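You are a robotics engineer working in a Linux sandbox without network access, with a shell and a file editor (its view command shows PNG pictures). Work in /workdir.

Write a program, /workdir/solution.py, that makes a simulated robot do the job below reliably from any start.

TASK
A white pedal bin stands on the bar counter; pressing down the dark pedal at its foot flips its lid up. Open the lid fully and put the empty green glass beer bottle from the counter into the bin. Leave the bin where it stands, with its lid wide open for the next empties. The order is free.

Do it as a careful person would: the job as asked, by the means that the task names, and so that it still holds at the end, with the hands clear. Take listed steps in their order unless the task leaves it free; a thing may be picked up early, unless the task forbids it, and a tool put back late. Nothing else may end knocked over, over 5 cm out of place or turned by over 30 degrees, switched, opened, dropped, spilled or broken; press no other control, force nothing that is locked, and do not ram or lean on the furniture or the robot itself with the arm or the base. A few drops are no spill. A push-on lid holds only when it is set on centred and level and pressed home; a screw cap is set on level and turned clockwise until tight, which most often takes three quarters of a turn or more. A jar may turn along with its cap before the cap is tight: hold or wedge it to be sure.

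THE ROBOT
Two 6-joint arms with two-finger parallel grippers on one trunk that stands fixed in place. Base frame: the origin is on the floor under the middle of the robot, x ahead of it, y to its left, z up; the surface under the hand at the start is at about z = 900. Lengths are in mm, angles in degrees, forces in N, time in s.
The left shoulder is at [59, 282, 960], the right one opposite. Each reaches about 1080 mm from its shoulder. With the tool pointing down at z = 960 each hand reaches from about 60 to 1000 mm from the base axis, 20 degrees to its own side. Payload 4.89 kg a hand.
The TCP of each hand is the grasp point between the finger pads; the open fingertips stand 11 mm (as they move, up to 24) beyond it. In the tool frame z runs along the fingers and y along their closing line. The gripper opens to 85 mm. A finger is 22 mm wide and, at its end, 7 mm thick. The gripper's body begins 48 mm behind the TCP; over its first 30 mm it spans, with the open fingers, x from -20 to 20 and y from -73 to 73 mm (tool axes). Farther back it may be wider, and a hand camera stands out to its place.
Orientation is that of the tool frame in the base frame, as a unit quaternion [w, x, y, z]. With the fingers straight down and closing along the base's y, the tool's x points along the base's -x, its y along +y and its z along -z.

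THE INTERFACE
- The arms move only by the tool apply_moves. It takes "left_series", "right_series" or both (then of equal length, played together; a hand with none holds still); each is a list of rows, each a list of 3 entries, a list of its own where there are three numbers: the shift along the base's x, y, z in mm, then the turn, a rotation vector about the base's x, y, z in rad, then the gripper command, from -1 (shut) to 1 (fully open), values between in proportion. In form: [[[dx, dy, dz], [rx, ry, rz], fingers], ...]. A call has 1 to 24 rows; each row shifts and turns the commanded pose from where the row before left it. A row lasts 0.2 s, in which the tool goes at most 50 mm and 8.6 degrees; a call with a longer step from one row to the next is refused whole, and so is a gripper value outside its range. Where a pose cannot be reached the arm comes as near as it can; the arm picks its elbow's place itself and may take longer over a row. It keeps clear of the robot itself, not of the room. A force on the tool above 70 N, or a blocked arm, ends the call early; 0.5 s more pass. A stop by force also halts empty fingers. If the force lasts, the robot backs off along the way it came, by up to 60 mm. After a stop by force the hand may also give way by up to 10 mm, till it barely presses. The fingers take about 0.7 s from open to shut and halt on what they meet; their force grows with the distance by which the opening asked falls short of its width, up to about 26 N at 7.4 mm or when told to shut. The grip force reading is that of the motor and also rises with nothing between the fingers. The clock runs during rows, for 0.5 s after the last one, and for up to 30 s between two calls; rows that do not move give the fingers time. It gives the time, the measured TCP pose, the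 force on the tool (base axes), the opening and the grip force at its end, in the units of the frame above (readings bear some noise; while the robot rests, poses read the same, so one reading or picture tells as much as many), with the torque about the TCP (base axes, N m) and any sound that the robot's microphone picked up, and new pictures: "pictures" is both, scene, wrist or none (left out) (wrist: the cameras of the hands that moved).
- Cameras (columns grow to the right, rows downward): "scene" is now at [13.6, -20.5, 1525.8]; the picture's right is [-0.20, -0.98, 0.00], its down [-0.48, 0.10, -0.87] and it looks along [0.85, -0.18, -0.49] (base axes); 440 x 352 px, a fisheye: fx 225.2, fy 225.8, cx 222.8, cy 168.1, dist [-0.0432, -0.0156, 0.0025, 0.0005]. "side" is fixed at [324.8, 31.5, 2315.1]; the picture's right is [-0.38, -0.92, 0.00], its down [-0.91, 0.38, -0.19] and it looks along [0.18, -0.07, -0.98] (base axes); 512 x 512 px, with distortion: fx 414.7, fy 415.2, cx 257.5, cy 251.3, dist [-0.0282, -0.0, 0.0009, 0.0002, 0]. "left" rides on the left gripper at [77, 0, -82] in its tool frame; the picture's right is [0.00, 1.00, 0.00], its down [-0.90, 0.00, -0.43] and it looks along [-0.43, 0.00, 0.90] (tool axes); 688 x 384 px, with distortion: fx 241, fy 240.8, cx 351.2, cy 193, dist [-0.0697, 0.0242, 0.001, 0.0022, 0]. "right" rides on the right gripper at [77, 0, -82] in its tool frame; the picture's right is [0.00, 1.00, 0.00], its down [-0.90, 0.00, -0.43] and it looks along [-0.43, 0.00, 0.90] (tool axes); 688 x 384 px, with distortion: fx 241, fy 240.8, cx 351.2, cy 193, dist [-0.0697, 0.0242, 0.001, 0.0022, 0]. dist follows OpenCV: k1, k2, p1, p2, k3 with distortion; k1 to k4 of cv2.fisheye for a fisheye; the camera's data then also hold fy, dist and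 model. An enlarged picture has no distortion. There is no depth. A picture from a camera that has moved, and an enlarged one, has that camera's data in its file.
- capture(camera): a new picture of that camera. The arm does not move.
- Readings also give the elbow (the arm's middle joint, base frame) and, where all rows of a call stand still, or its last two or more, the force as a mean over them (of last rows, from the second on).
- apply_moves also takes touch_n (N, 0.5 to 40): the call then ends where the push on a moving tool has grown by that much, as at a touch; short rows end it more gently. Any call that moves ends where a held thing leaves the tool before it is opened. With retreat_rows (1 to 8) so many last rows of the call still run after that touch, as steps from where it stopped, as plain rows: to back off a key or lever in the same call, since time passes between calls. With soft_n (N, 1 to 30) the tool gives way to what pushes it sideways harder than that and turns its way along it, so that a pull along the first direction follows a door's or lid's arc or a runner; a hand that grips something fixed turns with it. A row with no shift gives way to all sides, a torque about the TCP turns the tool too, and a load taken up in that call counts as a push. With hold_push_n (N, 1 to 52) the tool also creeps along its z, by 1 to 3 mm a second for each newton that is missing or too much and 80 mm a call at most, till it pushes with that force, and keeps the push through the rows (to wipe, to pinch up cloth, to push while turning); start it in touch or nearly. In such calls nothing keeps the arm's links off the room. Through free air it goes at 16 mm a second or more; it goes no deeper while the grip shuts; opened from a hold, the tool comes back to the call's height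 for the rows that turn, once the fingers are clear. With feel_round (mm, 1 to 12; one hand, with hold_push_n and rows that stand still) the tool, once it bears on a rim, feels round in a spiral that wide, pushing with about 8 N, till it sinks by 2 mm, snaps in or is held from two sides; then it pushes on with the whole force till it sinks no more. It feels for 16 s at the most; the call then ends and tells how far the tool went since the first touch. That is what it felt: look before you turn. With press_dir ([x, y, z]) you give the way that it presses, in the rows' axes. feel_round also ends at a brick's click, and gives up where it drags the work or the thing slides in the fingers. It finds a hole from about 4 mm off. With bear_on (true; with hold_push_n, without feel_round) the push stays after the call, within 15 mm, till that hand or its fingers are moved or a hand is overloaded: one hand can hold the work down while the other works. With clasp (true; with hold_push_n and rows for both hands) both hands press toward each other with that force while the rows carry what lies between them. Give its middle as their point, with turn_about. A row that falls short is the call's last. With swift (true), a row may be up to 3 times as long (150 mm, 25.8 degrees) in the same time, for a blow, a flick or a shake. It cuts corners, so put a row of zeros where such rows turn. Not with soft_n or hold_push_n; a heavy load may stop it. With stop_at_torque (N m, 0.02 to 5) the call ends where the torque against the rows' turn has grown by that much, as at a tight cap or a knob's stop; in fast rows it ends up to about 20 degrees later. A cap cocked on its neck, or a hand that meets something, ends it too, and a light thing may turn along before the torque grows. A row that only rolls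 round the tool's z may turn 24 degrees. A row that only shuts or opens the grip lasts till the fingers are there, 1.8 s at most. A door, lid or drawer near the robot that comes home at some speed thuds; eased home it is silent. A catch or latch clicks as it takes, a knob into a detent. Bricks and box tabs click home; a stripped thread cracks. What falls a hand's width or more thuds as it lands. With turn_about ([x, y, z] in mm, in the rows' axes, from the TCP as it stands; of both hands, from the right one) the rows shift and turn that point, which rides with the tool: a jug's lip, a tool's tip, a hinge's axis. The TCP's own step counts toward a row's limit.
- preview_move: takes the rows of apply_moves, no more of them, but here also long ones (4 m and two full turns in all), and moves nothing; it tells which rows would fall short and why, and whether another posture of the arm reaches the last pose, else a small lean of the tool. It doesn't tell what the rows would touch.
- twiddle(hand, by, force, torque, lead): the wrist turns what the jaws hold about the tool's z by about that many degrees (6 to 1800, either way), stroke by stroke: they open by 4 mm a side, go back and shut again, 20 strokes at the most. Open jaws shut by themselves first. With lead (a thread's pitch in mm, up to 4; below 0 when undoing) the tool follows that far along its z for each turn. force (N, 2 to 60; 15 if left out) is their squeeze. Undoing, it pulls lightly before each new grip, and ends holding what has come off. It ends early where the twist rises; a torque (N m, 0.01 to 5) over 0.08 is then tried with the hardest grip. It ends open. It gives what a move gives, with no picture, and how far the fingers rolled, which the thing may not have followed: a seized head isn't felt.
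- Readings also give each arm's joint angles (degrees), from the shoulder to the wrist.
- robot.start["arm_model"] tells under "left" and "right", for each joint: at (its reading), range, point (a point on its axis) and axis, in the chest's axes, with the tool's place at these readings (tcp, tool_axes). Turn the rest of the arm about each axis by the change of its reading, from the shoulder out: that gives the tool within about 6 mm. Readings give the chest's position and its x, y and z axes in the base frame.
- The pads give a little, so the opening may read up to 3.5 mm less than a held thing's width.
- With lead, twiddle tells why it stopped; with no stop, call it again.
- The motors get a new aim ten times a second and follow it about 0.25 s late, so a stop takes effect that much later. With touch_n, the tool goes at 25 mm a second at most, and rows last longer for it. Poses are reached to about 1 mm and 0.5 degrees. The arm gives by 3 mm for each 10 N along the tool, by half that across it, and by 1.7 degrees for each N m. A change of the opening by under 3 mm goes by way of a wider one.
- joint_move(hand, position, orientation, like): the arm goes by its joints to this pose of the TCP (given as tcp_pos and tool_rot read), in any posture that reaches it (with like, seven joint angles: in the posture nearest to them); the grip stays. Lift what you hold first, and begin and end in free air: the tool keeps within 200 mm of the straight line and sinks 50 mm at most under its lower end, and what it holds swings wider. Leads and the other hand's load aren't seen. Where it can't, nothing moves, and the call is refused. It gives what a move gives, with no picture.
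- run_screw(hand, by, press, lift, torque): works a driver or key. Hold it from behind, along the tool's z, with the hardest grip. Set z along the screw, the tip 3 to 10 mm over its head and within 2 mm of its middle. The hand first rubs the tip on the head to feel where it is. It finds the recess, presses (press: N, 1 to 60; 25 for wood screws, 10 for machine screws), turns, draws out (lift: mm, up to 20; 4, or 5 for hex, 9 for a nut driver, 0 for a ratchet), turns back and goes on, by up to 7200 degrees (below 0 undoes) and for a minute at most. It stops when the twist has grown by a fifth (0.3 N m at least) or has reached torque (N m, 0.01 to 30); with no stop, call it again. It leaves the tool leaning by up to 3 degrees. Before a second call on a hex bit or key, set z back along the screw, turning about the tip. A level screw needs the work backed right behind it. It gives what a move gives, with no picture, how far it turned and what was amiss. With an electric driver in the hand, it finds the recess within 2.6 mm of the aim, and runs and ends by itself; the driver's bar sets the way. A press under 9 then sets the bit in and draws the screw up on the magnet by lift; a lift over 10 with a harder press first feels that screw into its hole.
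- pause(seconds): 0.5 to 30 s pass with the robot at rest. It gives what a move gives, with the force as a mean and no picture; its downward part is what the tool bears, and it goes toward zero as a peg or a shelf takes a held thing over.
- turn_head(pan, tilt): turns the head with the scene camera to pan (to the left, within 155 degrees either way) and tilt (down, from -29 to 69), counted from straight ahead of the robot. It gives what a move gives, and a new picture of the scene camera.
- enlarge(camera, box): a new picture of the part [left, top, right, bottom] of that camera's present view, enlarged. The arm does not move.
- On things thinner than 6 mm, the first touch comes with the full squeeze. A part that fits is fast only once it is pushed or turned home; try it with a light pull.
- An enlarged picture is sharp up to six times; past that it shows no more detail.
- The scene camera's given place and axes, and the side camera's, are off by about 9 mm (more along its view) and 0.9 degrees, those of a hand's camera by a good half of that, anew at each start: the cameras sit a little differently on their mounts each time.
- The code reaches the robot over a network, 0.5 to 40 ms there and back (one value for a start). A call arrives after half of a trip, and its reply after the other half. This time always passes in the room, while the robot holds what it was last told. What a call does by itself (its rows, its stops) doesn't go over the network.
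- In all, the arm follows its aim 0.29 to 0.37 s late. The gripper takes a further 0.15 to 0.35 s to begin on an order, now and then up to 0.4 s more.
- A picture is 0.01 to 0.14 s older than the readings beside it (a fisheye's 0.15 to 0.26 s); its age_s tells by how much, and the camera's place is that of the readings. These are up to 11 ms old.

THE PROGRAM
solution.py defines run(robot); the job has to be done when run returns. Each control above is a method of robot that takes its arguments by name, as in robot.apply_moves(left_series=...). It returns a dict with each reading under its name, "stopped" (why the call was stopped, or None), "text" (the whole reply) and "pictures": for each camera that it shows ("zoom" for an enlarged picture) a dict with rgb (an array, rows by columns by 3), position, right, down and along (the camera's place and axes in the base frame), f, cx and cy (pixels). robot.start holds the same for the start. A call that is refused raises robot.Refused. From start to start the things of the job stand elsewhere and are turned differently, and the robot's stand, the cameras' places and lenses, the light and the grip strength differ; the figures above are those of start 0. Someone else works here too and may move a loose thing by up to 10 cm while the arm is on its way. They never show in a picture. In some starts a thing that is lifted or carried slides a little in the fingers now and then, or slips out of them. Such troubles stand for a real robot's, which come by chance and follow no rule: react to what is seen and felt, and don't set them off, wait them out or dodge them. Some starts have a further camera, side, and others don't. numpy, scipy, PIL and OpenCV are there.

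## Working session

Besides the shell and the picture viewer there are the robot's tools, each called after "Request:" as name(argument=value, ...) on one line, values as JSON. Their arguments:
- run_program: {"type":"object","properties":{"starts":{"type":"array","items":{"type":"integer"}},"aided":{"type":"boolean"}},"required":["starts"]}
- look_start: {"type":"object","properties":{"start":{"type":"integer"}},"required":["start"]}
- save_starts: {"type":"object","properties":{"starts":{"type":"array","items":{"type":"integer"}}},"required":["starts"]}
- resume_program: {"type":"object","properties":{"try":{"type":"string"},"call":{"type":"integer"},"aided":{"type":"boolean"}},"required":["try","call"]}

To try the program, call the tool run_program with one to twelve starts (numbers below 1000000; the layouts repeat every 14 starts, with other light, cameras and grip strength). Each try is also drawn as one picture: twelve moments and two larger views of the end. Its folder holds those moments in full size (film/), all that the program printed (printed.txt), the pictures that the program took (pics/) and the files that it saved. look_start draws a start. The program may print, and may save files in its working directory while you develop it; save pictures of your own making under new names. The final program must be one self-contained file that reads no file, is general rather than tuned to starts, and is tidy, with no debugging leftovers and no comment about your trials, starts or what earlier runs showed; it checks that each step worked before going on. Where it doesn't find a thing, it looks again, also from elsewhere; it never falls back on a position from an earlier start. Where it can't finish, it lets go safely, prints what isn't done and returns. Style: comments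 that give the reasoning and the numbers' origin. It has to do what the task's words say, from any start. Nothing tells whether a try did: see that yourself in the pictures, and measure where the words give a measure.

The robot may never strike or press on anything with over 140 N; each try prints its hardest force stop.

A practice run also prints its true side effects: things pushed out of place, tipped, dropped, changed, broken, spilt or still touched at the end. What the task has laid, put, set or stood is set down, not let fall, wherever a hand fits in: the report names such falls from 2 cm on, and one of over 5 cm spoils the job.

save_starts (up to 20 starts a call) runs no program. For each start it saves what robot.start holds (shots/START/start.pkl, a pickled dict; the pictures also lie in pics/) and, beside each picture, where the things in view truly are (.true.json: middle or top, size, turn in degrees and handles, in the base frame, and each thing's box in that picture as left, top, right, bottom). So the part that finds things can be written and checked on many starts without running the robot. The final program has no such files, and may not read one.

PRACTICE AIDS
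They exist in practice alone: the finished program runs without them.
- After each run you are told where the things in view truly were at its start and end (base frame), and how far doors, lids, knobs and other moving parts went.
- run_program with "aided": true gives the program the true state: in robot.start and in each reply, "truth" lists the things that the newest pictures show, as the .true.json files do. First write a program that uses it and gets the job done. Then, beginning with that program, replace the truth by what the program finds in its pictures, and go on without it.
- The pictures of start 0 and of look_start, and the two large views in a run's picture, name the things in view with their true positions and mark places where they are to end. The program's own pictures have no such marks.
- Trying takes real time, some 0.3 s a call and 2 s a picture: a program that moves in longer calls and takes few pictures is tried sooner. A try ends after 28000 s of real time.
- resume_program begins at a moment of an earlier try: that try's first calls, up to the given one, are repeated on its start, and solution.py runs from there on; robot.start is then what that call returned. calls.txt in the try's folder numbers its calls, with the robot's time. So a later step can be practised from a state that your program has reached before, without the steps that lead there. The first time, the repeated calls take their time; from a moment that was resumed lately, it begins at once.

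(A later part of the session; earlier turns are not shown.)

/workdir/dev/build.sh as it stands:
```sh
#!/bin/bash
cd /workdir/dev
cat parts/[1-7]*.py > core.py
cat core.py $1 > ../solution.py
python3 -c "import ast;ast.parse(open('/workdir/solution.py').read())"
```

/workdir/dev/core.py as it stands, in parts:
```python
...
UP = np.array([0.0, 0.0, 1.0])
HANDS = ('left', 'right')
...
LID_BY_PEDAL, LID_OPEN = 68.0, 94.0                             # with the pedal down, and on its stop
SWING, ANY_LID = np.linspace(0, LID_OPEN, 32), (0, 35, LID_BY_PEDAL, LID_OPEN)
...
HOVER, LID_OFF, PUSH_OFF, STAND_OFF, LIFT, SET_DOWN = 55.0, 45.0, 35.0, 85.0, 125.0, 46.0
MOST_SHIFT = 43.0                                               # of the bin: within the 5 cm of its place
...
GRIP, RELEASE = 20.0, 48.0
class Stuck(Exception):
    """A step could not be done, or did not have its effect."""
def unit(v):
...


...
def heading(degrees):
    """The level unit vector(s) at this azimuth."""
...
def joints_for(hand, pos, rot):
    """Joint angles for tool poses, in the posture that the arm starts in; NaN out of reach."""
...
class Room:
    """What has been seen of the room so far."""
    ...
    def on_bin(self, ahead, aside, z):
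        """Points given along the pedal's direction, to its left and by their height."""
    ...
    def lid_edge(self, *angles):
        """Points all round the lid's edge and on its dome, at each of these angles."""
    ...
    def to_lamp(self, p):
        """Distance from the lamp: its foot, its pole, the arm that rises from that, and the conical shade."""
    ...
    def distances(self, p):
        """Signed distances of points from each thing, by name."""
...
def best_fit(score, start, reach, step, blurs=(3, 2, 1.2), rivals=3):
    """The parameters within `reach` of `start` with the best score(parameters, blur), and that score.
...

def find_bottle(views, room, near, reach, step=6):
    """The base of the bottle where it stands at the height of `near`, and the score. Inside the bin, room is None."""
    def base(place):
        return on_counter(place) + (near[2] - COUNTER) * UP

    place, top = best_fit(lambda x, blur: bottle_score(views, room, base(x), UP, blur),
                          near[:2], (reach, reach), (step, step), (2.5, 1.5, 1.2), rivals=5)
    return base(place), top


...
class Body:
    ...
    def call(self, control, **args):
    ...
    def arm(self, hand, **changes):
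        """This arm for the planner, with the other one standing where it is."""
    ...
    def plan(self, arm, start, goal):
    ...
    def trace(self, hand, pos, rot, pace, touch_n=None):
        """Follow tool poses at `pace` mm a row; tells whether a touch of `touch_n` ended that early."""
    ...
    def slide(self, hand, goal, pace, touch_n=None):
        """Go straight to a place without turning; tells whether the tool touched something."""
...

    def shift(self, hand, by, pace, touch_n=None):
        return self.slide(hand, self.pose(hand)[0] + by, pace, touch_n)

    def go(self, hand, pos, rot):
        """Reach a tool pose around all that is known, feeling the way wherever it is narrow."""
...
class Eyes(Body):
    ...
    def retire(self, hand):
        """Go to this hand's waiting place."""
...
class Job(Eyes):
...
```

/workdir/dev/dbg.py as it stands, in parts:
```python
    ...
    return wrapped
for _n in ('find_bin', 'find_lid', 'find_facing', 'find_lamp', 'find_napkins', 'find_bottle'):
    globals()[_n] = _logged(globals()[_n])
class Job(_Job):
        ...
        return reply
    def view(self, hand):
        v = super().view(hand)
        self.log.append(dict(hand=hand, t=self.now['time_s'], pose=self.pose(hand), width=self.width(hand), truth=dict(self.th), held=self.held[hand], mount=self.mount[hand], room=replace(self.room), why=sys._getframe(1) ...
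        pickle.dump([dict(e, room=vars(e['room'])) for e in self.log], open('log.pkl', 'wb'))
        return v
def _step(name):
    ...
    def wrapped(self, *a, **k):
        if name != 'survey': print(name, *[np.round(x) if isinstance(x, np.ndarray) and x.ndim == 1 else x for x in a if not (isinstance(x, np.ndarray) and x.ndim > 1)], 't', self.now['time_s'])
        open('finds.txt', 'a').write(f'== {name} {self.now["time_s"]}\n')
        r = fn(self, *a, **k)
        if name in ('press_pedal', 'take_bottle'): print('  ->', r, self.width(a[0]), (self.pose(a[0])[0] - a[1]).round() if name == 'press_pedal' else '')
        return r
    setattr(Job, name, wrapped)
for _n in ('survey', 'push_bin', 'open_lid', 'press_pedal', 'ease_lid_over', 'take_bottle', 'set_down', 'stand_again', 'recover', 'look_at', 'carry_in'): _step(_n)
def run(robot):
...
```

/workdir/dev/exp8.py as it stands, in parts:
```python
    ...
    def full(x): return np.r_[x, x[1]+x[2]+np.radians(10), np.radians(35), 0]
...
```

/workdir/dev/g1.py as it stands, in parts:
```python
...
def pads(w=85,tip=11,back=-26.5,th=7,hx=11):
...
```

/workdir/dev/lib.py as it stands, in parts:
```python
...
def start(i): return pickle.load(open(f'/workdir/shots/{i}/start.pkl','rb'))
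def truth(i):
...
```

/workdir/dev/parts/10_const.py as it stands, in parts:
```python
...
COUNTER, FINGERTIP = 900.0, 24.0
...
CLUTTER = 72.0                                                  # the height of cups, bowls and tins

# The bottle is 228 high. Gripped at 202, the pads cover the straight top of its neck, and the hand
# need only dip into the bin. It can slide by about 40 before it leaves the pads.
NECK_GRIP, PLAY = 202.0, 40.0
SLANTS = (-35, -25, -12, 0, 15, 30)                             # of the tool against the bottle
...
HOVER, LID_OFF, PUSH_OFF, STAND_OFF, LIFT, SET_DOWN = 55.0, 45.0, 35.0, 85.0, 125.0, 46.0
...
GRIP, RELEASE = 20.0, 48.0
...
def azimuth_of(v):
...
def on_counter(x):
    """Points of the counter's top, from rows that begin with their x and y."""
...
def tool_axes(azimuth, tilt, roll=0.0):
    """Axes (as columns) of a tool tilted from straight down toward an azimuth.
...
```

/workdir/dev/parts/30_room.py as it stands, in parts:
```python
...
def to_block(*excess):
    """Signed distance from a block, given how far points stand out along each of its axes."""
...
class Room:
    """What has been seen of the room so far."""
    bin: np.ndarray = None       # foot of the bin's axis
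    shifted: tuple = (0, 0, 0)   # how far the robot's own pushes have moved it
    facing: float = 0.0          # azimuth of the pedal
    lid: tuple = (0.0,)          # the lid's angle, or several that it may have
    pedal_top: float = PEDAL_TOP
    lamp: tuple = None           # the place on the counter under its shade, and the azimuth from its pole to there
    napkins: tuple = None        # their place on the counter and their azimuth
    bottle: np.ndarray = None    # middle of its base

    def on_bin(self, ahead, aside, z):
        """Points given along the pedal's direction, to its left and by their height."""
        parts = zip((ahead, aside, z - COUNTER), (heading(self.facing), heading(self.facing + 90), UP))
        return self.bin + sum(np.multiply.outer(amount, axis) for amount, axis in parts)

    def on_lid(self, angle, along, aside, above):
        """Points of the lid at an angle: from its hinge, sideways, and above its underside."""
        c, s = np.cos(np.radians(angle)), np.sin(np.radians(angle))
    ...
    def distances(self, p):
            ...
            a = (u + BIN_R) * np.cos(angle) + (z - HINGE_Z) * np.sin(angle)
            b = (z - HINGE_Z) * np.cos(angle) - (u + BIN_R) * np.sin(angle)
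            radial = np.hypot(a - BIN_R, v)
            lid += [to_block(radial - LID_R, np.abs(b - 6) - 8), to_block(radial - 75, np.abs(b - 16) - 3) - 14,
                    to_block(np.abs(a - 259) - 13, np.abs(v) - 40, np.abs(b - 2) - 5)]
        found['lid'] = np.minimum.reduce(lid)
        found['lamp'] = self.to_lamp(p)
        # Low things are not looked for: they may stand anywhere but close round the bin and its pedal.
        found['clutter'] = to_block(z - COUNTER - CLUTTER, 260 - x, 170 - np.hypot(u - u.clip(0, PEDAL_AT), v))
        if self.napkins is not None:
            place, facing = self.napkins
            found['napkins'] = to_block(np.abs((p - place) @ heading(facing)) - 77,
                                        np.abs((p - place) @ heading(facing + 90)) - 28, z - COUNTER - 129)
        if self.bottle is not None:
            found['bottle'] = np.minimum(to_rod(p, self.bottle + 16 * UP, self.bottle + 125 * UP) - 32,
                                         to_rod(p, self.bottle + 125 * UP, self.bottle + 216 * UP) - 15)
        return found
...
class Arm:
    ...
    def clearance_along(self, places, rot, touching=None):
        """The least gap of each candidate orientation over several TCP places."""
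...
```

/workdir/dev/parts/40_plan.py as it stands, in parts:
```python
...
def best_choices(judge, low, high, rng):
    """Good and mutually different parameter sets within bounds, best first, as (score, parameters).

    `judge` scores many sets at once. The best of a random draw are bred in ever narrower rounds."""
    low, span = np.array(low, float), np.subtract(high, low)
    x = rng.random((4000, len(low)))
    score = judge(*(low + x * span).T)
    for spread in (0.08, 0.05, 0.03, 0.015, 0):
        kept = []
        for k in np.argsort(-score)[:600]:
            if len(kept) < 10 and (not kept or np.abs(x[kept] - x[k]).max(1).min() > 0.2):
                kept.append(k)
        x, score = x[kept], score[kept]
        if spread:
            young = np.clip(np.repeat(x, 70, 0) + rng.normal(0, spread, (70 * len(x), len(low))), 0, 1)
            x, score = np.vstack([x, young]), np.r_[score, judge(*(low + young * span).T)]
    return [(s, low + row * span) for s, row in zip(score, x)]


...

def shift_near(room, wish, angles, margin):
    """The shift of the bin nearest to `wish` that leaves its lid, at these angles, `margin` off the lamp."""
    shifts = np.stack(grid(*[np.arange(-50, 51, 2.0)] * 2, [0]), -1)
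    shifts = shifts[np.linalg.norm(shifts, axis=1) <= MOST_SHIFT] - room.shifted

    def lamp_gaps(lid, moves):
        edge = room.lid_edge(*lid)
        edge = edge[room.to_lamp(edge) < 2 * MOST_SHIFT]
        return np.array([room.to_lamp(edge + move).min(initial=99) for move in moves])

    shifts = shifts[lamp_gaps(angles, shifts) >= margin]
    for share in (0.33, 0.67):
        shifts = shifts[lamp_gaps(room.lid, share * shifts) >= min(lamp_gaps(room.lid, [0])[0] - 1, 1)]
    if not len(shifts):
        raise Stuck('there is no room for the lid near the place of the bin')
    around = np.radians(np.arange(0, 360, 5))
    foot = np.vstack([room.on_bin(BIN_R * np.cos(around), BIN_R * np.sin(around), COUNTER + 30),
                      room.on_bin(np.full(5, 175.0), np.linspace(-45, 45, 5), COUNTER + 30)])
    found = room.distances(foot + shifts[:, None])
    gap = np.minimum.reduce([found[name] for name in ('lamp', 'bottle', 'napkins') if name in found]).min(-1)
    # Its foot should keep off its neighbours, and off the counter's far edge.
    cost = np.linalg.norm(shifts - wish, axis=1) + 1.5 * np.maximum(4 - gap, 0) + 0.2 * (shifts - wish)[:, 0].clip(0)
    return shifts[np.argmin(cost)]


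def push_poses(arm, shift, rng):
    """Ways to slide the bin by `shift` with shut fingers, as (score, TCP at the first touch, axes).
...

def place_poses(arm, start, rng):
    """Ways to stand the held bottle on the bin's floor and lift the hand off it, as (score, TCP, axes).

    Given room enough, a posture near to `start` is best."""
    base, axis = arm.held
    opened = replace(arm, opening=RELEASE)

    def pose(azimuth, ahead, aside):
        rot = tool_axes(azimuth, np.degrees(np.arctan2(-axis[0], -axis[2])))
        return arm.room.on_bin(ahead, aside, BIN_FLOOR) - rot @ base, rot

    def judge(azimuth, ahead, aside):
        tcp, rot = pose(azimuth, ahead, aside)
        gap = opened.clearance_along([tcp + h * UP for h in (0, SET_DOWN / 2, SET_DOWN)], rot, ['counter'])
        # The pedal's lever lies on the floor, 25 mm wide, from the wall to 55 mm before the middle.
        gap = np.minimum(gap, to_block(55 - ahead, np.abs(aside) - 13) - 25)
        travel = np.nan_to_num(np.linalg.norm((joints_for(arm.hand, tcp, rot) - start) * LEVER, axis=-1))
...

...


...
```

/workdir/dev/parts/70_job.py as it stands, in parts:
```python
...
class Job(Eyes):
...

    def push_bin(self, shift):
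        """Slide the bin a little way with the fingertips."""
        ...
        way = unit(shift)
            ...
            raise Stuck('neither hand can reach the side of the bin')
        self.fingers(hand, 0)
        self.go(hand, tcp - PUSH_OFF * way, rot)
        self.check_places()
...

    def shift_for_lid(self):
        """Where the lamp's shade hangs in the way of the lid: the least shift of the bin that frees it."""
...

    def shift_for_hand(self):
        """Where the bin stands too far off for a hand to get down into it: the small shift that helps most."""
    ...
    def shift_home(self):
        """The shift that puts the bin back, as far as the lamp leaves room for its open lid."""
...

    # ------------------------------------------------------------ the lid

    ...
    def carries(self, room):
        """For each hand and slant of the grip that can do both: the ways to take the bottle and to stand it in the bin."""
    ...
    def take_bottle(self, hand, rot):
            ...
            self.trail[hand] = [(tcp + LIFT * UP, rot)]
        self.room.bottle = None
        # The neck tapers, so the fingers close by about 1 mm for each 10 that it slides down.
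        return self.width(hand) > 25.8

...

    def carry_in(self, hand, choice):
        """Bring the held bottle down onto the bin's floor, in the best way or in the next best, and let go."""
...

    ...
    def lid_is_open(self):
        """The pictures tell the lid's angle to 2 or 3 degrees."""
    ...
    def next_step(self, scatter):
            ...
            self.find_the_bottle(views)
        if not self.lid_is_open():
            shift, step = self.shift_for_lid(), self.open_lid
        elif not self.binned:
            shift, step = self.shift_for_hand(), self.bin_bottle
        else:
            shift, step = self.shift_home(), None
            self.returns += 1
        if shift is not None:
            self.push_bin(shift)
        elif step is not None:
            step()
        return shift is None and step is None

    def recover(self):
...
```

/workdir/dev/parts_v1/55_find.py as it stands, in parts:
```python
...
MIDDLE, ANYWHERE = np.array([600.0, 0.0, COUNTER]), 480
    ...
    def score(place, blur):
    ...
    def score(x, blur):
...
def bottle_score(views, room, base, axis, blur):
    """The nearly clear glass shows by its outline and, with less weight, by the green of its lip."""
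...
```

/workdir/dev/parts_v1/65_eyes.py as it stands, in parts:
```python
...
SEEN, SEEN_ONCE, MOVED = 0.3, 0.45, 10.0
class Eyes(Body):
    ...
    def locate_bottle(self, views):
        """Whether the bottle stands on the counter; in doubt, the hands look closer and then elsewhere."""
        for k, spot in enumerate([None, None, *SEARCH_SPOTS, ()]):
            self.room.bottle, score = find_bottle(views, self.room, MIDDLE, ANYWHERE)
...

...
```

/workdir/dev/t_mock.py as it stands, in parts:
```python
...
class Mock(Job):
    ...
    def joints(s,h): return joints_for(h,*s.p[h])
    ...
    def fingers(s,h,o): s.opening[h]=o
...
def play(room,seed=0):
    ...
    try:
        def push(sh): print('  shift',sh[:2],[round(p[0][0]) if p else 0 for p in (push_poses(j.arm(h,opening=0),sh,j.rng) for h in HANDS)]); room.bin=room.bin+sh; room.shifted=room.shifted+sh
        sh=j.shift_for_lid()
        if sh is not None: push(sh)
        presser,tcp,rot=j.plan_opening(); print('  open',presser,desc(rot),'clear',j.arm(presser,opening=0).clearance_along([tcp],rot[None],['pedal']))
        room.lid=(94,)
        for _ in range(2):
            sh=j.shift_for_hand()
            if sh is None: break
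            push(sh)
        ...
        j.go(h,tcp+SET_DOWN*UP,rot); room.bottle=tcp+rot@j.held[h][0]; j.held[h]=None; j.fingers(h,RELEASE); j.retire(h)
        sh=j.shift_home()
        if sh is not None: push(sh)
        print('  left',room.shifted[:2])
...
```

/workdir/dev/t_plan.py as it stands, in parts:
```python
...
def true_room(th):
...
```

```bash
cd /workdir/runs; for d in 02[2-9]* 03*; do [ -f $d/finds.txt ] || continue; echo -n "$d: "; awk '/== carry_in|== set_down/{exit} /^find_bottle/{printf "%s ", $0}' $d/finds.txt | sed 's/find_bottle//g; s/ 900\. *\]//g; s/\[ *//g; s/  */ /g' | cut -c1-170; echo; done; cat 035_start53/finds.txt | head -40
```

```text
030_start30:  6 428.2 -415.1 0.48 2 515.7 -362.8 0.07 6 428.9 -415.1 0.47 1 430.1 -414. 0.72 1 430.7 -411. 0.59 

030_start32:  6 543.1 -154.7 0.50 2 543.9 -156.1 0.38 6 542.8 -154.7 0.53 1 540.2 -154.2 0.74 1 539.8 -154.7 0.61 

030_start36:  6 555.7 -103.7 0.51 2 554.2 -104.2 0.29 6 555.6 -103.9 0.51 1 553.9 -104.6 0.79 1 554.3 -104.4 0.58 

030_start43:  6 304.8 -30.1 0.50 2 421.8 54.5 0.21 6 305.1 -30.1 0.51 2 305. -32.8 0.52 6 305.1 -31.1 0.49 2 301. -26. 0.38 6 305. -30.3 0.50 1 304.1 -30.6 0.78 1 306.3 -29.2 0.49 

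035_start34:  6 480.5 -114.4 0.53 2 478.6 -116.9 0.38 6 480.9 -114.1 0.51 1 480.2 -111.9 0.81 1 480.8 -112.9 0.72 

035_start35:  6 419.1 -335.1 0.46 2 419.7 -335. 0.60 6 418.8 -335.2 0.52 1 419.1 -335.9 0.77 1 419. -335.4 0.76 

035_start37:  6 460.5 -99.4 0.56 2 458.3 -100.3 0.46 6 460.2 -99. 0.55 1 460.9 -98.7 0.76 1 460.2 -98.4 0.75 

035_start38:  6 540.8 -305.8 0.61 2 541.3 -307.1 0.60 6 541.2 -305.7 0.63 1 539.6 -305.2 0.73 1 539.2 -305.3 0.61 

035_start40:  6 461.8 -54.1 0.50 2 461.6 -52.7 0.49 6 461.8 -53.6 0.51 1 459.5 -53. 0.81 1 460.1 -53.2 0.72 

035_start42:  6 268.2 9.4 0.35 2 268.2 8.1 0.54 6 268.4 9.9 0.37 1 266.6 11.8 0.73 1 268.7 9.7 0.61 

035_start47:  6 424.1 -122. 0.58 2 424.8 -119.1 0.49 6 424. -121.9 0.56 2 423.1 -123.1 0.51 6 424.1 -122. 0.56 1 422.6 -122. 0.78 1 424.6 -119.4 0.58 

035_start53:  6 568.7 -325.6 0.56 6 568.9 -325.3 0.55 2 500. -357.8 0.13 6 568.1 -325.3 0.55 2 566.8 -326.3 0.60 6 568.4 -325.8 0.56 1 569.1 -324.4 0.80 1 569.4 -325.1 0.55 

035_start57:  6 306. -29.6 0.50 2 422.1 55.1 0.18 6 306.3 -29.3 0.47 2 305.6 -29.3 0.55 6 305.9 -29.4 0.47 2 421.8 54.7 0.20 6 306.1 -29.5 0.48 1 305.4 -30. 0.74 1 305.3 -32.6 0.63 

== survey 4.5
find_bin 6 [ 545.5 -106.1  900. ] 0.80
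find_bin 6 [ 544.5 -105.6  900. ] 0.82
find_facing 6 104.02717336286389 0.38
find_lamp 6 (array([ 685. , -230.4,  900. ]), np.float64(104.28695403456456)) 0.54
find_napkins 6 (array([694.3, 150.3, 900. ]), np.float64(-70.33376490096704)) 0.47
find_lid 6 0.0 0.59
find_bottle 6 [ 568.7 -325.6  900. ] 0.56
== push_bin 35.9
== recover 35.9
== survey 53.7
find_bin 6 [ 544.8 -105.4  900. ] 0.83
find_facing 6 103.84797610670975 0.41
find_napkins 6 (array([694.7, 150.4, 900. ]), np.float64(-70.2704297204039)) 0.45
find_lid 6 0.0 0.63
find_bottle 6 [ 568.9 -325.3  900. ] 0.55
== push_bin 88.8
find_bin 2 [ 544.8 -107.   900. ] 0.64
find_bottle 2 [ 500.  -357.8  900. ] 0.13
== survey 133.7
find_bin 6 [532.6 -96.2 900. ] 0.81
find_facing 6 103.8365886280579 0.37
find_napkins 6 (array([694.4, 150.7, 900. ]), np.float64(-70.08311335072601)) 0.48
find_lid 6 0.0 0.61
find_bottle 6 [ 568.1 -325.3  900. ] 0.55
== open_lid 169.4
find_bin 2 [532.8 -95.9 900. ] 0.75
find_bottle 2 [ 566.8 -326.3  900. ] 0.60
== press_pedal 194.4
find_lid 1 54.89913455723307 0.31
find_lid 3 53.7957862196382 0.41
== ease_lid_over 233.5
== survey 282.4
find_bin 6 [532.7 -96.  900. ] 0.83
find_facing 6 103.53390558649244 0.36
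find_napkins 6 (array([694.2, 151. , 900. ]), np.float64(-69.90014427139113)) 0.48
find_lid 6 93.82105931289186 0.44
find_bottle 6 [ 568.4 -325.8  900. ] 0.56
== take_bottle 318.0
find_bottle 1 [ 569.1 -324.4  900. ] 0.80
```

View /workdir/runs/035_start57/film.png

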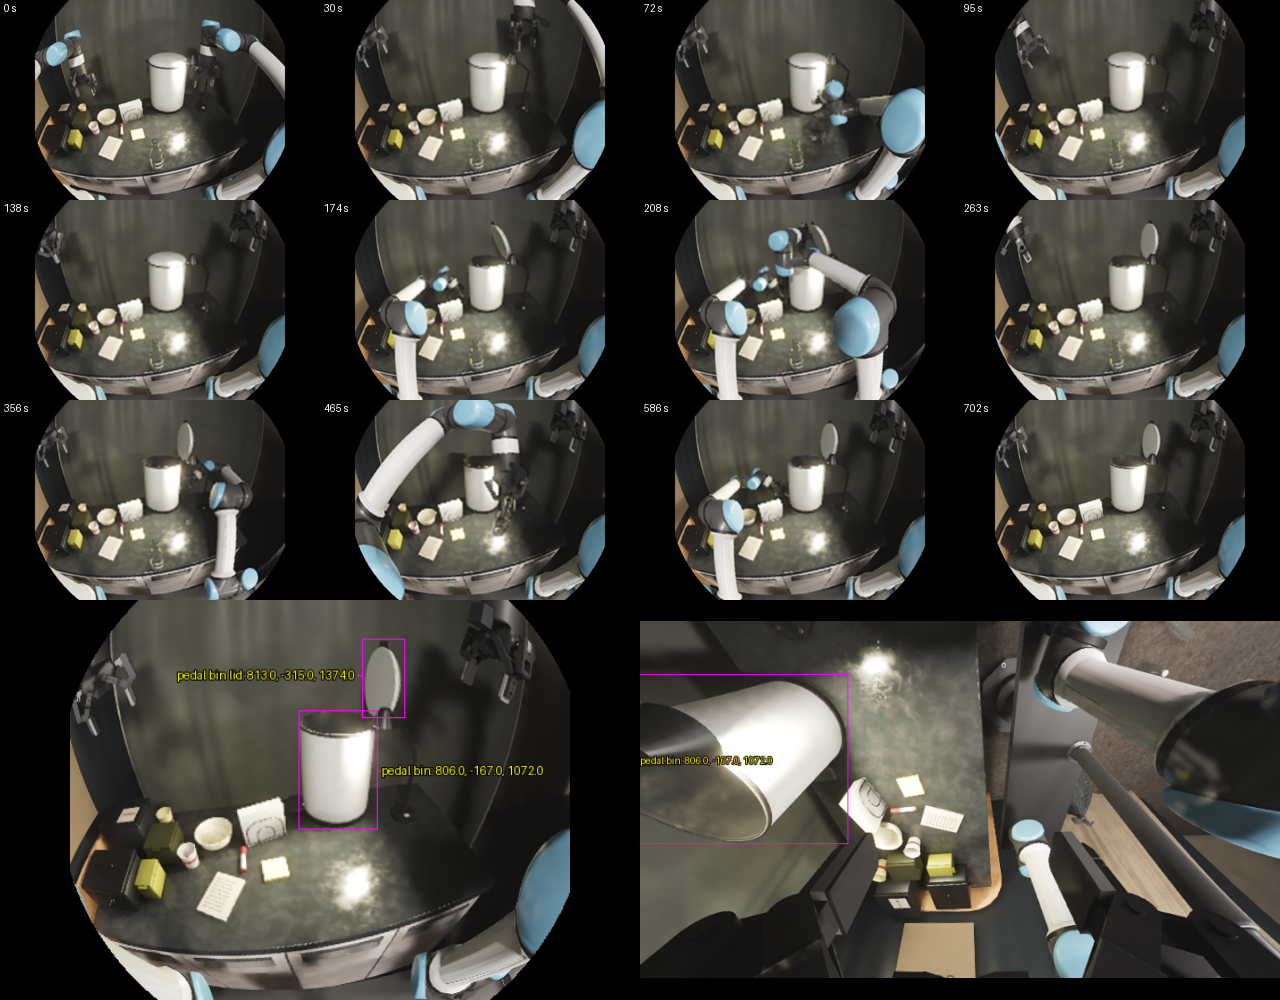

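```bash
cd /workdir/dev; cp -r parts parts_v2; python3 - <<'E'
p='parts/40_plan.py'; s=open(p).read()
s=s.replace('''def shift_near(room, wish, angles, margin):
    """The shift of the bin nearest to `wish` that leaves its lid, at these angles, `margin` off the lamp."""''',
'''def shifts_near(room, wish, angles, margin):
    """Shifts of the bin, nearest to `wish` first, that leave its lid at these angles `margin` off the lamp.

    They differ in direction by 10 degrees or more, since a hand may have room to push only some ways."""''')
s=s.replace('''    return shifts[np.argmin(cost)]
''','''    kept = []
    for shift in shifts[np.argsort(cost)]:
        if len(kept) < 6 and all(unit(shift) @ unit(other) < np.cos(np.radians(10)) for other in kept):
            kept.append(shift)
    return kept
''')
open(p,'w').write(s)
p='parts/70_job.py'; s=open(p).read()
a=s.index('    def push_bin'); b=s.index("        self.fingers(hand, 0)\n        self.go(hand, tcp - PUSH_OFF")
s=s[:a]+'''    def plan_push(self, shifts):
        """The first of these shifts of the bin that a hand has room for, with that hand and its pose."""
        for shift in shifts:
            plans = [(*pose, hand) for hand in HANDS
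                     for pose in push_poses(self.arm(hand, opening=0), shift, self.rng)[:2]]
            for _, tcp, rot, hand in sorted(plans, key=lambda plan: -plan[0]):
                goal = joints_for(hand, tcp - PUSH_OFF * unit(shift), rot)
                if self.plan(self.arm(hand, opening=0), self.joints(hand), goal) is not None:
                    return shift, hand, tcp, rot
        raise Stuck('neither hand can reach the side of the bin')

    def push_bin(self, shifts):
        """Slide the bin a little way with the fingertips."""
        shift, hand, tcp, rot = self.plan_push(shifts)
        way = unit(shift)
'''+s[b:]
a=s.index('    def shift_for_lid'); b=s.index("    # ------------------------------------------------------------ the lid")
s=s[:a]+'''    def shifts_for_lid(self):
        """Where the lamp's shade hangs in the way of the lid: the least shifts of the bin that free it."""
        # Lid and shade are known to about 2 mm; each time that the lid did not come up, more room is asked.
        margin = 2 + 4 * self.presses
        if self.room.to_lamp(self.room.lid_edge(*SWING)).min() >= margin:
            return []
        return shifts_near(self.room, np.zeros(3), SWING, margin + 4)

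    def shifts_for_hand(self):
        """Where the bin stands too far off for a hand to get down into it: the small shifts that help most."""
        def room_after(shift):
            return max((plan[0] for plan in self.carries(replace(self.room, bin=self.room.bin + shift))), default=0)

        now = room_after(0)
        if now > 9:
            return []
        wishes = MOST_SHIFT * heading(np.arange(90, 271, 30)) - self.room.shifted
        shifts = [shifts_near(self.room, wish, self.room.lid, 5)[0] for wish in wishes]
        gains = np.array([room_after(shift) - now for shift in shifts])
        return [shifts[k] for k in np.argsort(-gains) if gains[k] > 2]

    def shifts_home(self):
        """Shifts that put the bin back, as far as the lamp leaves room for its open lid."""
        off = np.array(self.room.shifted)
        self.returns += 1
        if self.returns > 3 or np.linalg.norm(off) < 6:
            return []
        return [shift for shift in shifts_near(self.room, -off, [LID_OPEN], 5)
                if np.linalg.norm(off + shift) < np.linalg.norm(off) - 4]

'''+s[b:]
s=s.replace('''            shift, step = self.shift_for_lid(), self.open_lid
        elif not self.binned:
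            shift, step = self.shift_for_hand(), self.bin_bottle
        else:
            shift, step = self.shift_home(), None
            self.returns += 1
        if shift is not None:
            self.push_bin(shift)
        elif step is not None:
            step()
        return shift is None and step is None
''','''            shifts, step = self.shifts_for_lid(), self.open_lid
        elif not self.binned:
            shifts, step = self.shifts_for_hand(), self.bin_bottle
        else:
            shifts, step = self.shifts_home(), None
        if shifts:
            self.push_bin(shifts)
        elif step:
            step()
        return not shifts and not step
''')
open(p,'w').write(s)
s=open('t_mock.py').read()
a=s.index('        def push(sh)'); b=s.index("        presser,tcp")
s=s[:a]+'''        def push(shs):
            sh,h,tcp,rot=j.plan_push(shs); print('  shift',sh[:2],h,'choice',[tuple(x) for x in shs].index(tuple(sh))); room.bin=room.bin+sh; room.shifted=room.shifted+sh
        sh=j.shifts_for_lid()
        if sh: push(sh)
'''+s[b:]
s=s.replace("sh=j.shift_for_hand()\n            if sh is None: break","sh=j.shifts_for_hand()\n            if not sh: break").replace("sh=j.shift_home()\n        if sh is not None","sh=j.shifts_home()\n        if sh")
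open('t_mock.py','w').write(s)
s=open('dbg.py').read()
s=s.replace("'push_bin', ","'push_bin', ").replace("for x in a if not (isinstance(x, np.ndarray) and x.ndim > 1)]","for x in [x[0] if isinstance(x, list) else x for x in a] if not (isinstance(x, np.ndarray) and x.ndim > 1)]")
open('dbg.py','w').write(s)
E
cat > t_rand.py <<'E'
from t_mock import *
def layout(seed):
    r=np.random.default_rng(1000+seed)
    while True:
        sx,sy=r.choice([640,690]),r.choice([-371,-421])
        room=Room(bin=np.array([r.uniform(540,810),sy+r.uniform(250,345),900]),facing=r.choice([0,90,180,180,-90])+r.uniform(-15,15))
        room.lamp=np.array([sx-4,sy+140,900.]),104.
        room.napkins=np.array([r.uniform(596,697),sy+521,900.]),-70.
        room.bottle=np.array([r.uniform(265,580),r.uniform(-420,50),900])
        ped=room.on_bin(np.array([130,175,175.]),np.array([0,45,-45.]),np.full(3,930.))
        a=np.radians(np.arange(0,360,10)); wall=room.on_bin(125*np.cos(a),125*np.sin(a),np.full(36,960.))
        d=room.distances(np.vstack([ped,wall]))
        if min(d['lamp'].min(),d['napkins'].min()-5,d['bottle'].min()-25)>5 and ped[:,0].max()<915 and room.to_lamp(room.lid_edge(0)).min()>0 and room.to_lamp(room.bottle+np.arange(20,228,20)[:,None]*UP).min()>50: return room
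if __name__=='__main__':
  for i in map(int,sys.argv[1:]):
    room=layout(i); print('rand',i,'bin',room.bin[:2],round(room.facing),'bottle',room.bottle[:2],'lamp',room.lamp[0][:2]); play(room,i)
E
./build.sh dbg.py; (timeout 560 python3 t_rand.py 0 1 2 3 4 5 6 7 8 9 > o1.txt &  timeout 560 python3 t_rand.py 10 11 12 13 14 15 16 17 18 19 > o2.txt; wait); cat o1.txt o2.txt | grep -v "    route [lr]" | tr -d '\n' | sed 's/rand/\n/g; s/  */ /g'
```

```text
 0 bin [595. -62.] -78 bottle [313. -91.] lamp [ 636. -231.] open right az73 t35 clear [26.] place right 26 az170 t15 [-45. -7. 226.] left (0, 0) 32s
 1 bin [ 544. -153.] 167 bottle [ 463. -374.] lamp [ 686. -281.] shift [-10. 8.] right choice 0 open left az7 t27 clear [25.] place right 26 az-0 t0 [ 2. 17. 226.] left [-10. 8.] 29s
 2 bin [541. -43.] 170 bottle [ 504. -264.] lamp [ 686. -231.] open right az-1 t27 clear [25.] place right 27 az-0 t0 [ 3. 17. 226.] left (0, 0) 37s
 3 bin [609. -74.] -82 bottle [ 372. -139.] lamp [ 636. -231.] shift [ 0. 10.] right choice 0 open right az58 t31 clear [25.] place right 26 az136 t15 [-43. 18. 226.] shift [ 0. -10.] left choice 0 left [0. 0.] 48s
 4 bin [ 575. -108.] 184 bottle [ 305. -157.] lamp [ 686. -231.] shift [-4. 10.] right choice 0 open left az-32 t31 clear [25.] place left 27 az-0 t0 [ -3. 16. 226.] shift [ 4. -10.] left choice 0 left [0. 0.] 44s
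 5 bin [791. -94.] 190 bottle [ 316. -187.] lamp [ 636. -231.] open left az-3 t26 clear [25.] place left 23 az-45 t25 [ 3. -27. 226.] left (0, 0) 25s
 6 bin [675. -96.] 168 bottle [292. 22.] lamp [ 686. -231.] shift [-2. 38.] right choice 0 open right az1 t25 clear [25.] place left 26 az35 t12 [ 1. 9. 226.] shift [ 2. -38.] left choice 0 left [0. 0.] 45s
 7 bin [ 704. -149.] 175 bottle [464. -80.] lamp [ 636. -281.] shift [ 4. 24.] right choice 0 open right az40 t40 clear [25.] place left 26 az-59 t25 [ 4. -24. 226.] shift [ -4. -24.] left choice 0 left [0. 0.] 43s
 8 bin [ 652. -140.] 189 bottle [ 489. -301.] lamp [ 636. -281.] shift [ 0. 30.] right choice 0 open left az3 t25 clear [25.] place right 26 az72 t25 [-10. 31. 226.] shift [ 0. -30.] left choice 0 left [0. 0.] 36s
 9 bin [581. -32.] -13 bottle [ 351. -289.] lamp [ 636. -231.] open right az82 t53 clear [13.] place right 26 az-115 t25 [ -4. -35. 226.] left (0, 0) 29s
 10 bin [ 732. -164.] 170 bottle [ 546. -368.] lamp [ 686. -281.] STUCK there is no room for the lid near the place of the bin 1s
 11 bin [ 692. -101.] 168 bottle [397. 42.] lamp [ 636. -231.] shift [ 6. 30.] right choice 0 open right az2 t39 clear [25.] place left 26 az-59 t12 [ -2. -6. 226.] shift [ -6. -30.] left choice 0 left [0. 0.] 34s
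 12 bin [751. -98.] 180 bottle [ 447. -358.] lamp [ 686. -231.] shift [ 6. 24.] right choice 0 open left az-3 t24 clear [25.] place left 26 az-86 t30 [ -5. -56. 226.] shift [ -6. -24.] left choice 0 left [0. 0.] 32s
 13 bin [ 795. -114.] -84 bottle [ 456. -135.] lamp [ 636. -281.] open right az108 t44 clear [25.] place right 13 az108 t25 [-37. 6. 226.] left (0, 0) 27s
 14 bin [ 801. -112.] 75 bottle [ 328. -292.] lamp [ 686. -281.] open left az-96 t28 clear [25.] place left 15 az-70 t35 [ 6. -35. 226.] left (0, 0) 21s
 15 bin [704. -60.] 76 bottle [376. -94.] lamp [ 686. -231.] shift [ 8. 24.] right choice 0 open left az-95 t27 clear [25.] place left 26 az0 t0 [-17. 7. 226.] left [ 8. 24.] 37s
 16 bin [736. -87.] 165 bottle [445. -5.] lamp [ 686. -231.] shift [ 4. 20.] right choice 0 open left az-45 t24 clear [26.] place left 26 az-61 t12 [ -4. -7. 226.] shift [ -4. -20.] left choice 0 left [0. 0.] 37s
 17 bin [581. -92.] 102 bottle [368. -42.] lamp [ 686. -231.] shift [-18. 22.] right choice 0 open left az-57 t28 clear [25.] place left 27 az14 t15 [ 38. 17. 226.] left [-18. 22.] 47s
 18 bin [716. -95.] 185 bottle [ 472. -268.] lamp [ 686. -281.] open left az14 t25 clear [25.] place left 27 az-78 t25 [ -2. -33. 226.] left (0, 0) 35s
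 19 bin [647. -77.] 171 bottle [ 350. -373.] lamp [ 636. -231.] shift [-2. 18.] right choice 0 open right az-13 t27 clear [25.] place right 23 az68 t25 [ -2. 22. 226.] shift [ 2. -18.] left choice 0 left [0. 0.] 32s
```

```bash
cd /workdir/runs; grep -n "25[0-9]\.[0-9] s" 035_start34/calls.txt; grep -n "24[0-9]\.[0-9] s" 035_start35/calls.txt; cd ../dev; cat > exp11.py <<'E'
import pickle
def run(robot):
    job = Job(robot); h = 'left' if robot.start['left_grip_width'] < 40 else 'right'
    job.opening[h] = GRIP
    def show(tag):
        r = job.call('capture', camera='scene')
        print(tag, r.get('time_s'), [t for t in r.get('truth', []) if 'bottle' in t['name']])
    pos, rot = job.pose(h)
    turn = Rotation.from_rotvec(28 * rot[:, 0] * [1, 1, 0], degrees=True).as_matrix()
    job.trace(h, [pos - 105 * UP], [turn @ rot], 10)
    job.fingers(h, 85)
    for k in range(4):
        show(k); job.call('pause', seconds=2)
    job.trace(h, [pos + 100 * UP], [rot], 20)
    job.retire(h) if False else None
    show('end')
E
./build.sh exp11.py
```

```text
80:80 251.4 s apply_moves
81:81 255.7 s apply_moves
82:82 255.7 s capture
75:75 243.6 s apply_moves
76:76 243.6 s capture
```

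Request:
resume_program(try="035_start34", call=81, aided=true)

```text
start 34: the program ran to its end; ended at 276 s after 12 calls; force stops 0; side effects: none; picture: runs/036_start34/film.png
truly, at the start (base frame, mm): pedal bin lid middle [712.0, -50.0, 1263.0], turned to -0.0 degrees (shut 0.0, open 94.0); empty beer bottle middle [481.0, -114.0, 1014.0], turned 69.0 degrees; pedal bin middle [713.0, -50.0, 1072.0], turned -90.0 degrees; paper cup middle [534.0, 402.0, 933.0], turned -90.0 degrees; paper napkins middle [650.0, 150.0, 966.0], turned -70.0 degrees; marker pen middle [541.0, 216.0, 909.0], turned 5.0 degrees; cream bowl middle [631.0, 326.0, 928.0], turned -90.0 degrees; order pad middle [404.0, 277.0, 904.0], turned -110.0 degrees; bar lamp switch middle [640.0, -371.0, 919.0], turned to 10.0 degrees (shut -10.0, open 10.0); olive money case lid middle [590.0, 521.0, 979.0], turned to -0.0 degrees (shut 0.0, open 95.0); sticky notes middle [496.0, 114.0, 905.0], turned -80.0 degrees; napkin holder middle [650.0, 150.0, 947.0], turned -70.0 degrees; yellow token tin lid middle [429.0, 529.0, 969.0], turned to -0.0 degrees (shut 0.0, open 95.0); pedal middle [563.0, -50.0, 939.0], turned to -0.0 degrees (shut 0.0, open 6.0); olive money case middle [591.0, 521.0, 935.0], turned -86.0 degrees; yellow token tin middle [430.0, 529.0, 930.0], turned -86.0 degrees
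truly, at the end (base frame, mm): pedal bin lid middle [861.0, -50.0, 1374.0], turned to 94.0 degrees (shut 0.0, open 94.0); empty beer bottle middle [482.0, -240.0, 928.0], turned -38.0 degrees; pedal bin middle [713.0, -50.0, 1072.0], turned -90.0 degrees; pedal middle [563.0, -50.0, 939.0], turned to -0.0 degrees (shut 0.0, open 6.0)
truly, parts that move: pedal bin lid turns from 0 (shut) to 94 (open) degrees: -0 at the start, -0 to 94 on the way, 94 at the end; bar lamp switch turns from -10 (shut) to 10 (open) degrees: 10 at the start, 10 to 10 on the way, 10 at the end; olive money case lid turns from 0 (shut) to 95 (open) degrees: -0 at the start, -0 to -0 on the way, -0 at the end; yellow token tin lid turns from 0 (shut) to 95 (open) degrees: -0 at the start, -0 to -0 on the way, -0 at the end; pedal turns from 0 (shut) to 6 (open) degrees: -0 at the start, -0 to 6.5 on the way, -0 at the end
0 None [{'name': 'empty beer bottle', 'centre': [482.0, -240.0, 928.0], 'size': [60.0, 60.0, 228.0], 'yaw': -38.0, 'tilt': 91, 'foot_top_z': [886.0, 969.0]}]
1 None [{'name': 'empty beer bottle', 'centre': [482.0, -240.0, 928.0], 'size': [60.0, 60.0, 228.0], 'yaw': -38.0, 'tilt': 91, 'foot_top_z': [886.0, 969.0]}]
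2 None [{'name': 'empty beer bottle', 'centre': [482.0, -240.0, 928.0], 'size': [60.0, 60.0, 228.0], 'yaw': -38.0, 'tilt': 91, 'foot_top_z': [886.0, 969.0]}]
3 None [{'name': 'empty beer bottle', 'centre': [482.0, -240.0, 928.0], 'size': [60.0, 60.0, 228.0], 'yaw': -38.0, 'tilt': 91, 'foot_top_z': [886.0, 969.0]}]
end None [{'name': 'empty beer bottle', 'centre': [482.0, -240.0, 928.0], 'size': [60.0, 60.0, 228.0], 'yaw': -38.0, 'tilt': 91, 'foot_top_z': [886.0, 969.0]}]
```

```bash
cd /workdir/dev; python3 - <<'E'
p='parts/10_const.py'; s=open(p).read()
s=s.replace('''# The bottle is 228 high. Gripped at 202,''','''# The bottle is 228 high and 60 across. Gripped at 202,''').replace("NECK_GRIP, PLAY = 202.0, 40.0","BOTTLE_R, NECK_GRIP, PLAY = 30.0, 202.0, 40.0")
open(p,'w').write(s)

p='parts/30_room.py'; s=open(p).read()
s=s.replace('''    bottle: np.ndarray = None    # middle of its base
''','''    clutter: float = CLUTTER     # the height up to which unknown things may stand about
    bottle: np.ndarray = None    # the middle of its base, where it stands
    fallen: tuple = None         # the middle of its base and its axis, where it lies
''').replace("to_block(z - COUNTER - CLUTTER, 260 - x,","to_block(z - COUNTER - self.clutter, 260 - x,")
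open(p,'w').write(s)

p='parts/40_plan.py'; s=open(p).read()
s=s.replace('''def place_poses(arm, start, rng):''','''def raise_poses(arm, rng):
    """Ways to take the fallen bottle by the neck and raise it over the rim of its base, as (score, TCPs, axes).

    The tool turns along with it as far as it can; for the rest, the neck swivels between the pads."""
    (base, axis), low = arm.room.fallen, replace(arm, room=replace(arm.room, clutter=0))
    share = np.linspace(0, 1, 13)[:, None]
    cos, sin = np.cos(share * np.pi / 2), np.sin(share * np.pi / 2)
    tcps = base + NECK_GRIP * (cos * axis + sin * UP) + BOTTLE_R * ((cos - 1) * UP - sin * axis)

    def axes(first, turn, flip):
        return tool_axes(azimuth_of(axis), first + share * turn, 180 * np.round(flip))

    def judge(*choice):
        rots = axes(*choice)
        gaps = [low.clearance_along([tcp], rot, ['counter', 'clutter']) for tcp, rot in zip(tcps, rots)]
        gaps += [arm.clearance_along([tcps[k] - STAND_OFF * rots[k][..., 2]], rots[k]) for k in (0, -1)]
        return np.minimum(np.min(gaps, 0), 15) * (1 + choice[1] / 90)

    found = best_choices(judge, (-30, 0, 0), (30, 90, 1), rng)
    return [(score, tcps, axes(*choice)[:, 0]) for score, choice in found if score > 3]


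def place_poses(arm, start, rng):''')
open(p,'w').write(s)

p='parts/55_find.py'; s=open(p).read()
s+='''

def find_fallen(views, room, near, reach):
    """The base and axis of the bottle where it lies with its middle within `reach` of `near`, and the score."""
    def pose(x):
        return on_counter(x) + BOTTLE_R * UP - 114 * heading(x[..., 2]), heading(x[..., 2])

    x, top = best_fit(lambda x, blur: bottle_score(views, room, *pose(x), blur),
                      (*near[:2], 0), (reach, reach, 175), (12, 12, 10), (4, 2, 1.2), rivals=10)
    return pose(x), top
'''
open(p,'w').write(s)

p='parts/65_eyes.py'; s=open(p).read()
s=s.replace('''        """Whether the bottle stands on the counter; in doubt, the hands look closer and then elsewhere."""
''','''        """Whether the bottle stands or lies on the counter; in doubt, the hands look closer and then elsewhere."""
        self.room.fallen = None
''').replace('''        self.room.bottle = None
        return False
''','''        fallen, score = find_fallen(views, self.room, MIDDLE, ANYWHERE)
        self.room.bottle, self.room.fallen = None, fallen if score > SEEN else None
        return score > SEEN
''')
open(p,'w').write(s)

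p='parts/70_job.py'; s=open(p).read()
s=s.replace('''    def carry_in(self, hand, choice):''','''    def stand_up(self):
        """Stand a bottle that has fallen over on its base again."""
        plans = [(*pose, hand) for hand in HANDS for pose in raise_poses(self.arm(hand, opening=RELEASE), self.rng)[:1]]
        if not plans:
            raise Stuck('neither hand can reach the fallen bottle')
        _, tcps, rots, hand = max(plans, key=lambda plan: plan[0])
        self.go(hand, tcps[0] - STAND_OFF * rots[0][:, 2], rots[0])
        base, axis = self.room.fallen
        self.room.fallen, score = find_fallen([self.view(hand)], self.room, base + 114 * axis, 24)
        poses = raise_poses(self.arm(hand, opening=RELEASE), self.rng)
        if score < SEEN_ONCE or not poses:
            raise Stuck('the fallen bottle is not where it was seen')
        _, tcps, rots = poses[0]
        self.fingers(hand, RELEASE)
        self.go(hand, tcps[0] - STAND_OFF * rots[0][:, 2], rots[0])
        if self.slide(hand, tcps[0], 5, touch_n=3):
            raise Stuck('the hand met something on its way to the fallen bottle')
        # With half the force, the neck swivels easily.
        self.fingers(hand, GRIP + 4)
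        try:
            self.trace(hand, tcps, rots, 6, touch_n=15)
        finally:
            self.fingers(hand, 85)
        self.room.bottle = on_counter(self.pose(hand)[0])
        self.trail[hand].clear()
        self.shift(hand, -STAND_OFF * self.pose(hand)[1][:, 2], 8, touch_n=4)
        self.retire(hand)

    def carry_in(self, hand, choice):''')
s=s.replace('''        if not self.lid_is_open():
            shifts, step = self.shifts_for_lid(), self.open_lid''','''        if self.room.fallen is not None:
            shifts, step = [], self.stand_up
        elif not self.lid_is_open():
            shifts, step = self.shifts_for_lid(), self.open_lid''')
open(p,'w').write(s)

s=open('dbg.py').read()
s=s.replace("'find_bottle'):","'find_bottle', 'find_fallen'):").replace("'carry_in'): _step","'carry_in', 'stand_up'): _step")
s=s.replace("    def view(self, hand):","    def shift(self, hand, by, pace, touch_n=None):\n        if pace == 30 and self.now['time_s'] > 20: return False\n        return super().shift(hand, by, pace, touch_n)\n    def view(self, hand):")
open('dbg.py','w').write(s)
E
./build.sh dbg.py; tail -3 ../runs/036_start34/calls.txt; cat > t_fall.py <<'E'
from t_mock import *
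for L in (6,1,11):
  room=true_room(truth(L)); room.lid=(94,); room.bottle=None; j=Mock(room)
  for c in [(480,-240),(330,-50),(420,100)]:
    out=[]
    for az in range(0,360,45):
        room.fallen=np.r_[c,930]-114*heading(az),heading(az)
        plans=[(*p,h) for h in HANDS for p in raise_poses(j.arm(h,opening=RELEASE),j.rng)[:1]]
        if plans:
            s,t,r,h=max(plans,key=lambda p:p[0]); out.append(f"{az}:{h[0]}{s:.0f}({np.degrees(np.arcsin(r[0][:,2]@heading(az))):.0f},{np.degrees(np.arcsin(r[-1][:,2]@heading(az))):.0f})")
        else: out.append(f'{az}:-')
    print(L,c,*out,flush=True)
E
time timeout 500 python3 t_fall.py
```

```text
91 273.1 s pause
92 276.4 s apply_moves
93 276.4 s capture
6 (480, -240) 0:l14(26,28) 45:- 90:r22(-30,12) 135:r18(-23,-2) 180:- 225:l12(-28,-28) 270:r29(-22,61) 315:r29(-15,71)
6 (330, -50) 0:l18(-19,-3) 45:l21(-23,15) 90:l18(-12,5) 135:r26(-23,41) 180:l22(-30,12) 225:l30(-15,75) 270:r20(8,39) 315:r20(-23,6)
6 (420, 100) 0:r21(3,38) 45:l26(-23,45) 90:r30(-22,68) 135:r18(-23,-6) 180:r21(-23,11) 225:l30(-16,74) 270:l23(-25,34) 315:r21(-11,25)
1 (480, -240) 0:l20(-3,28) 45:r16(-17,-13) 90:r21(-23,12) 135:r24(-23,31) 180:l16(-23,-20) 225:l22(-23,17) 270:r30(-14,76) 315:r30(-21,69)
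1 (330, -50) 0:l18(-23,-3) 45:l21(-23,15) 90:l18(-12,5) 135:r27(-23,52) 180:l26(-30,36) 225:l30(6,84) 270:r20(8,39) 315:r20(-23,6)
1 (420, 100) 0:r25(-20,38) 45:l26(-23,45) 90:r30(-22,68) 135:r25(-23,37) 180:l21(0,35) 225:l30(12,78) 270:l23(-26,34) 315:r23(-23,25)
11 (480, -240) 0:- 45:- 90:- 135:- 180:- 225:- 270:- 315:-
11 (330, -50) 0:- 45:l6(17,17) 90:l18(-12,5) 135:- 180:- 225:- 270:r20(8,39) 315:-
11 (420, 100) 0:- 45:l27(-24,46) 90:- 135:- 180:l21(0,34) 225:l30(-15,75) 270:l4(11,34) 315:-
real	8m8.382s
user	7m18.451s
sys	0m49.522s
```

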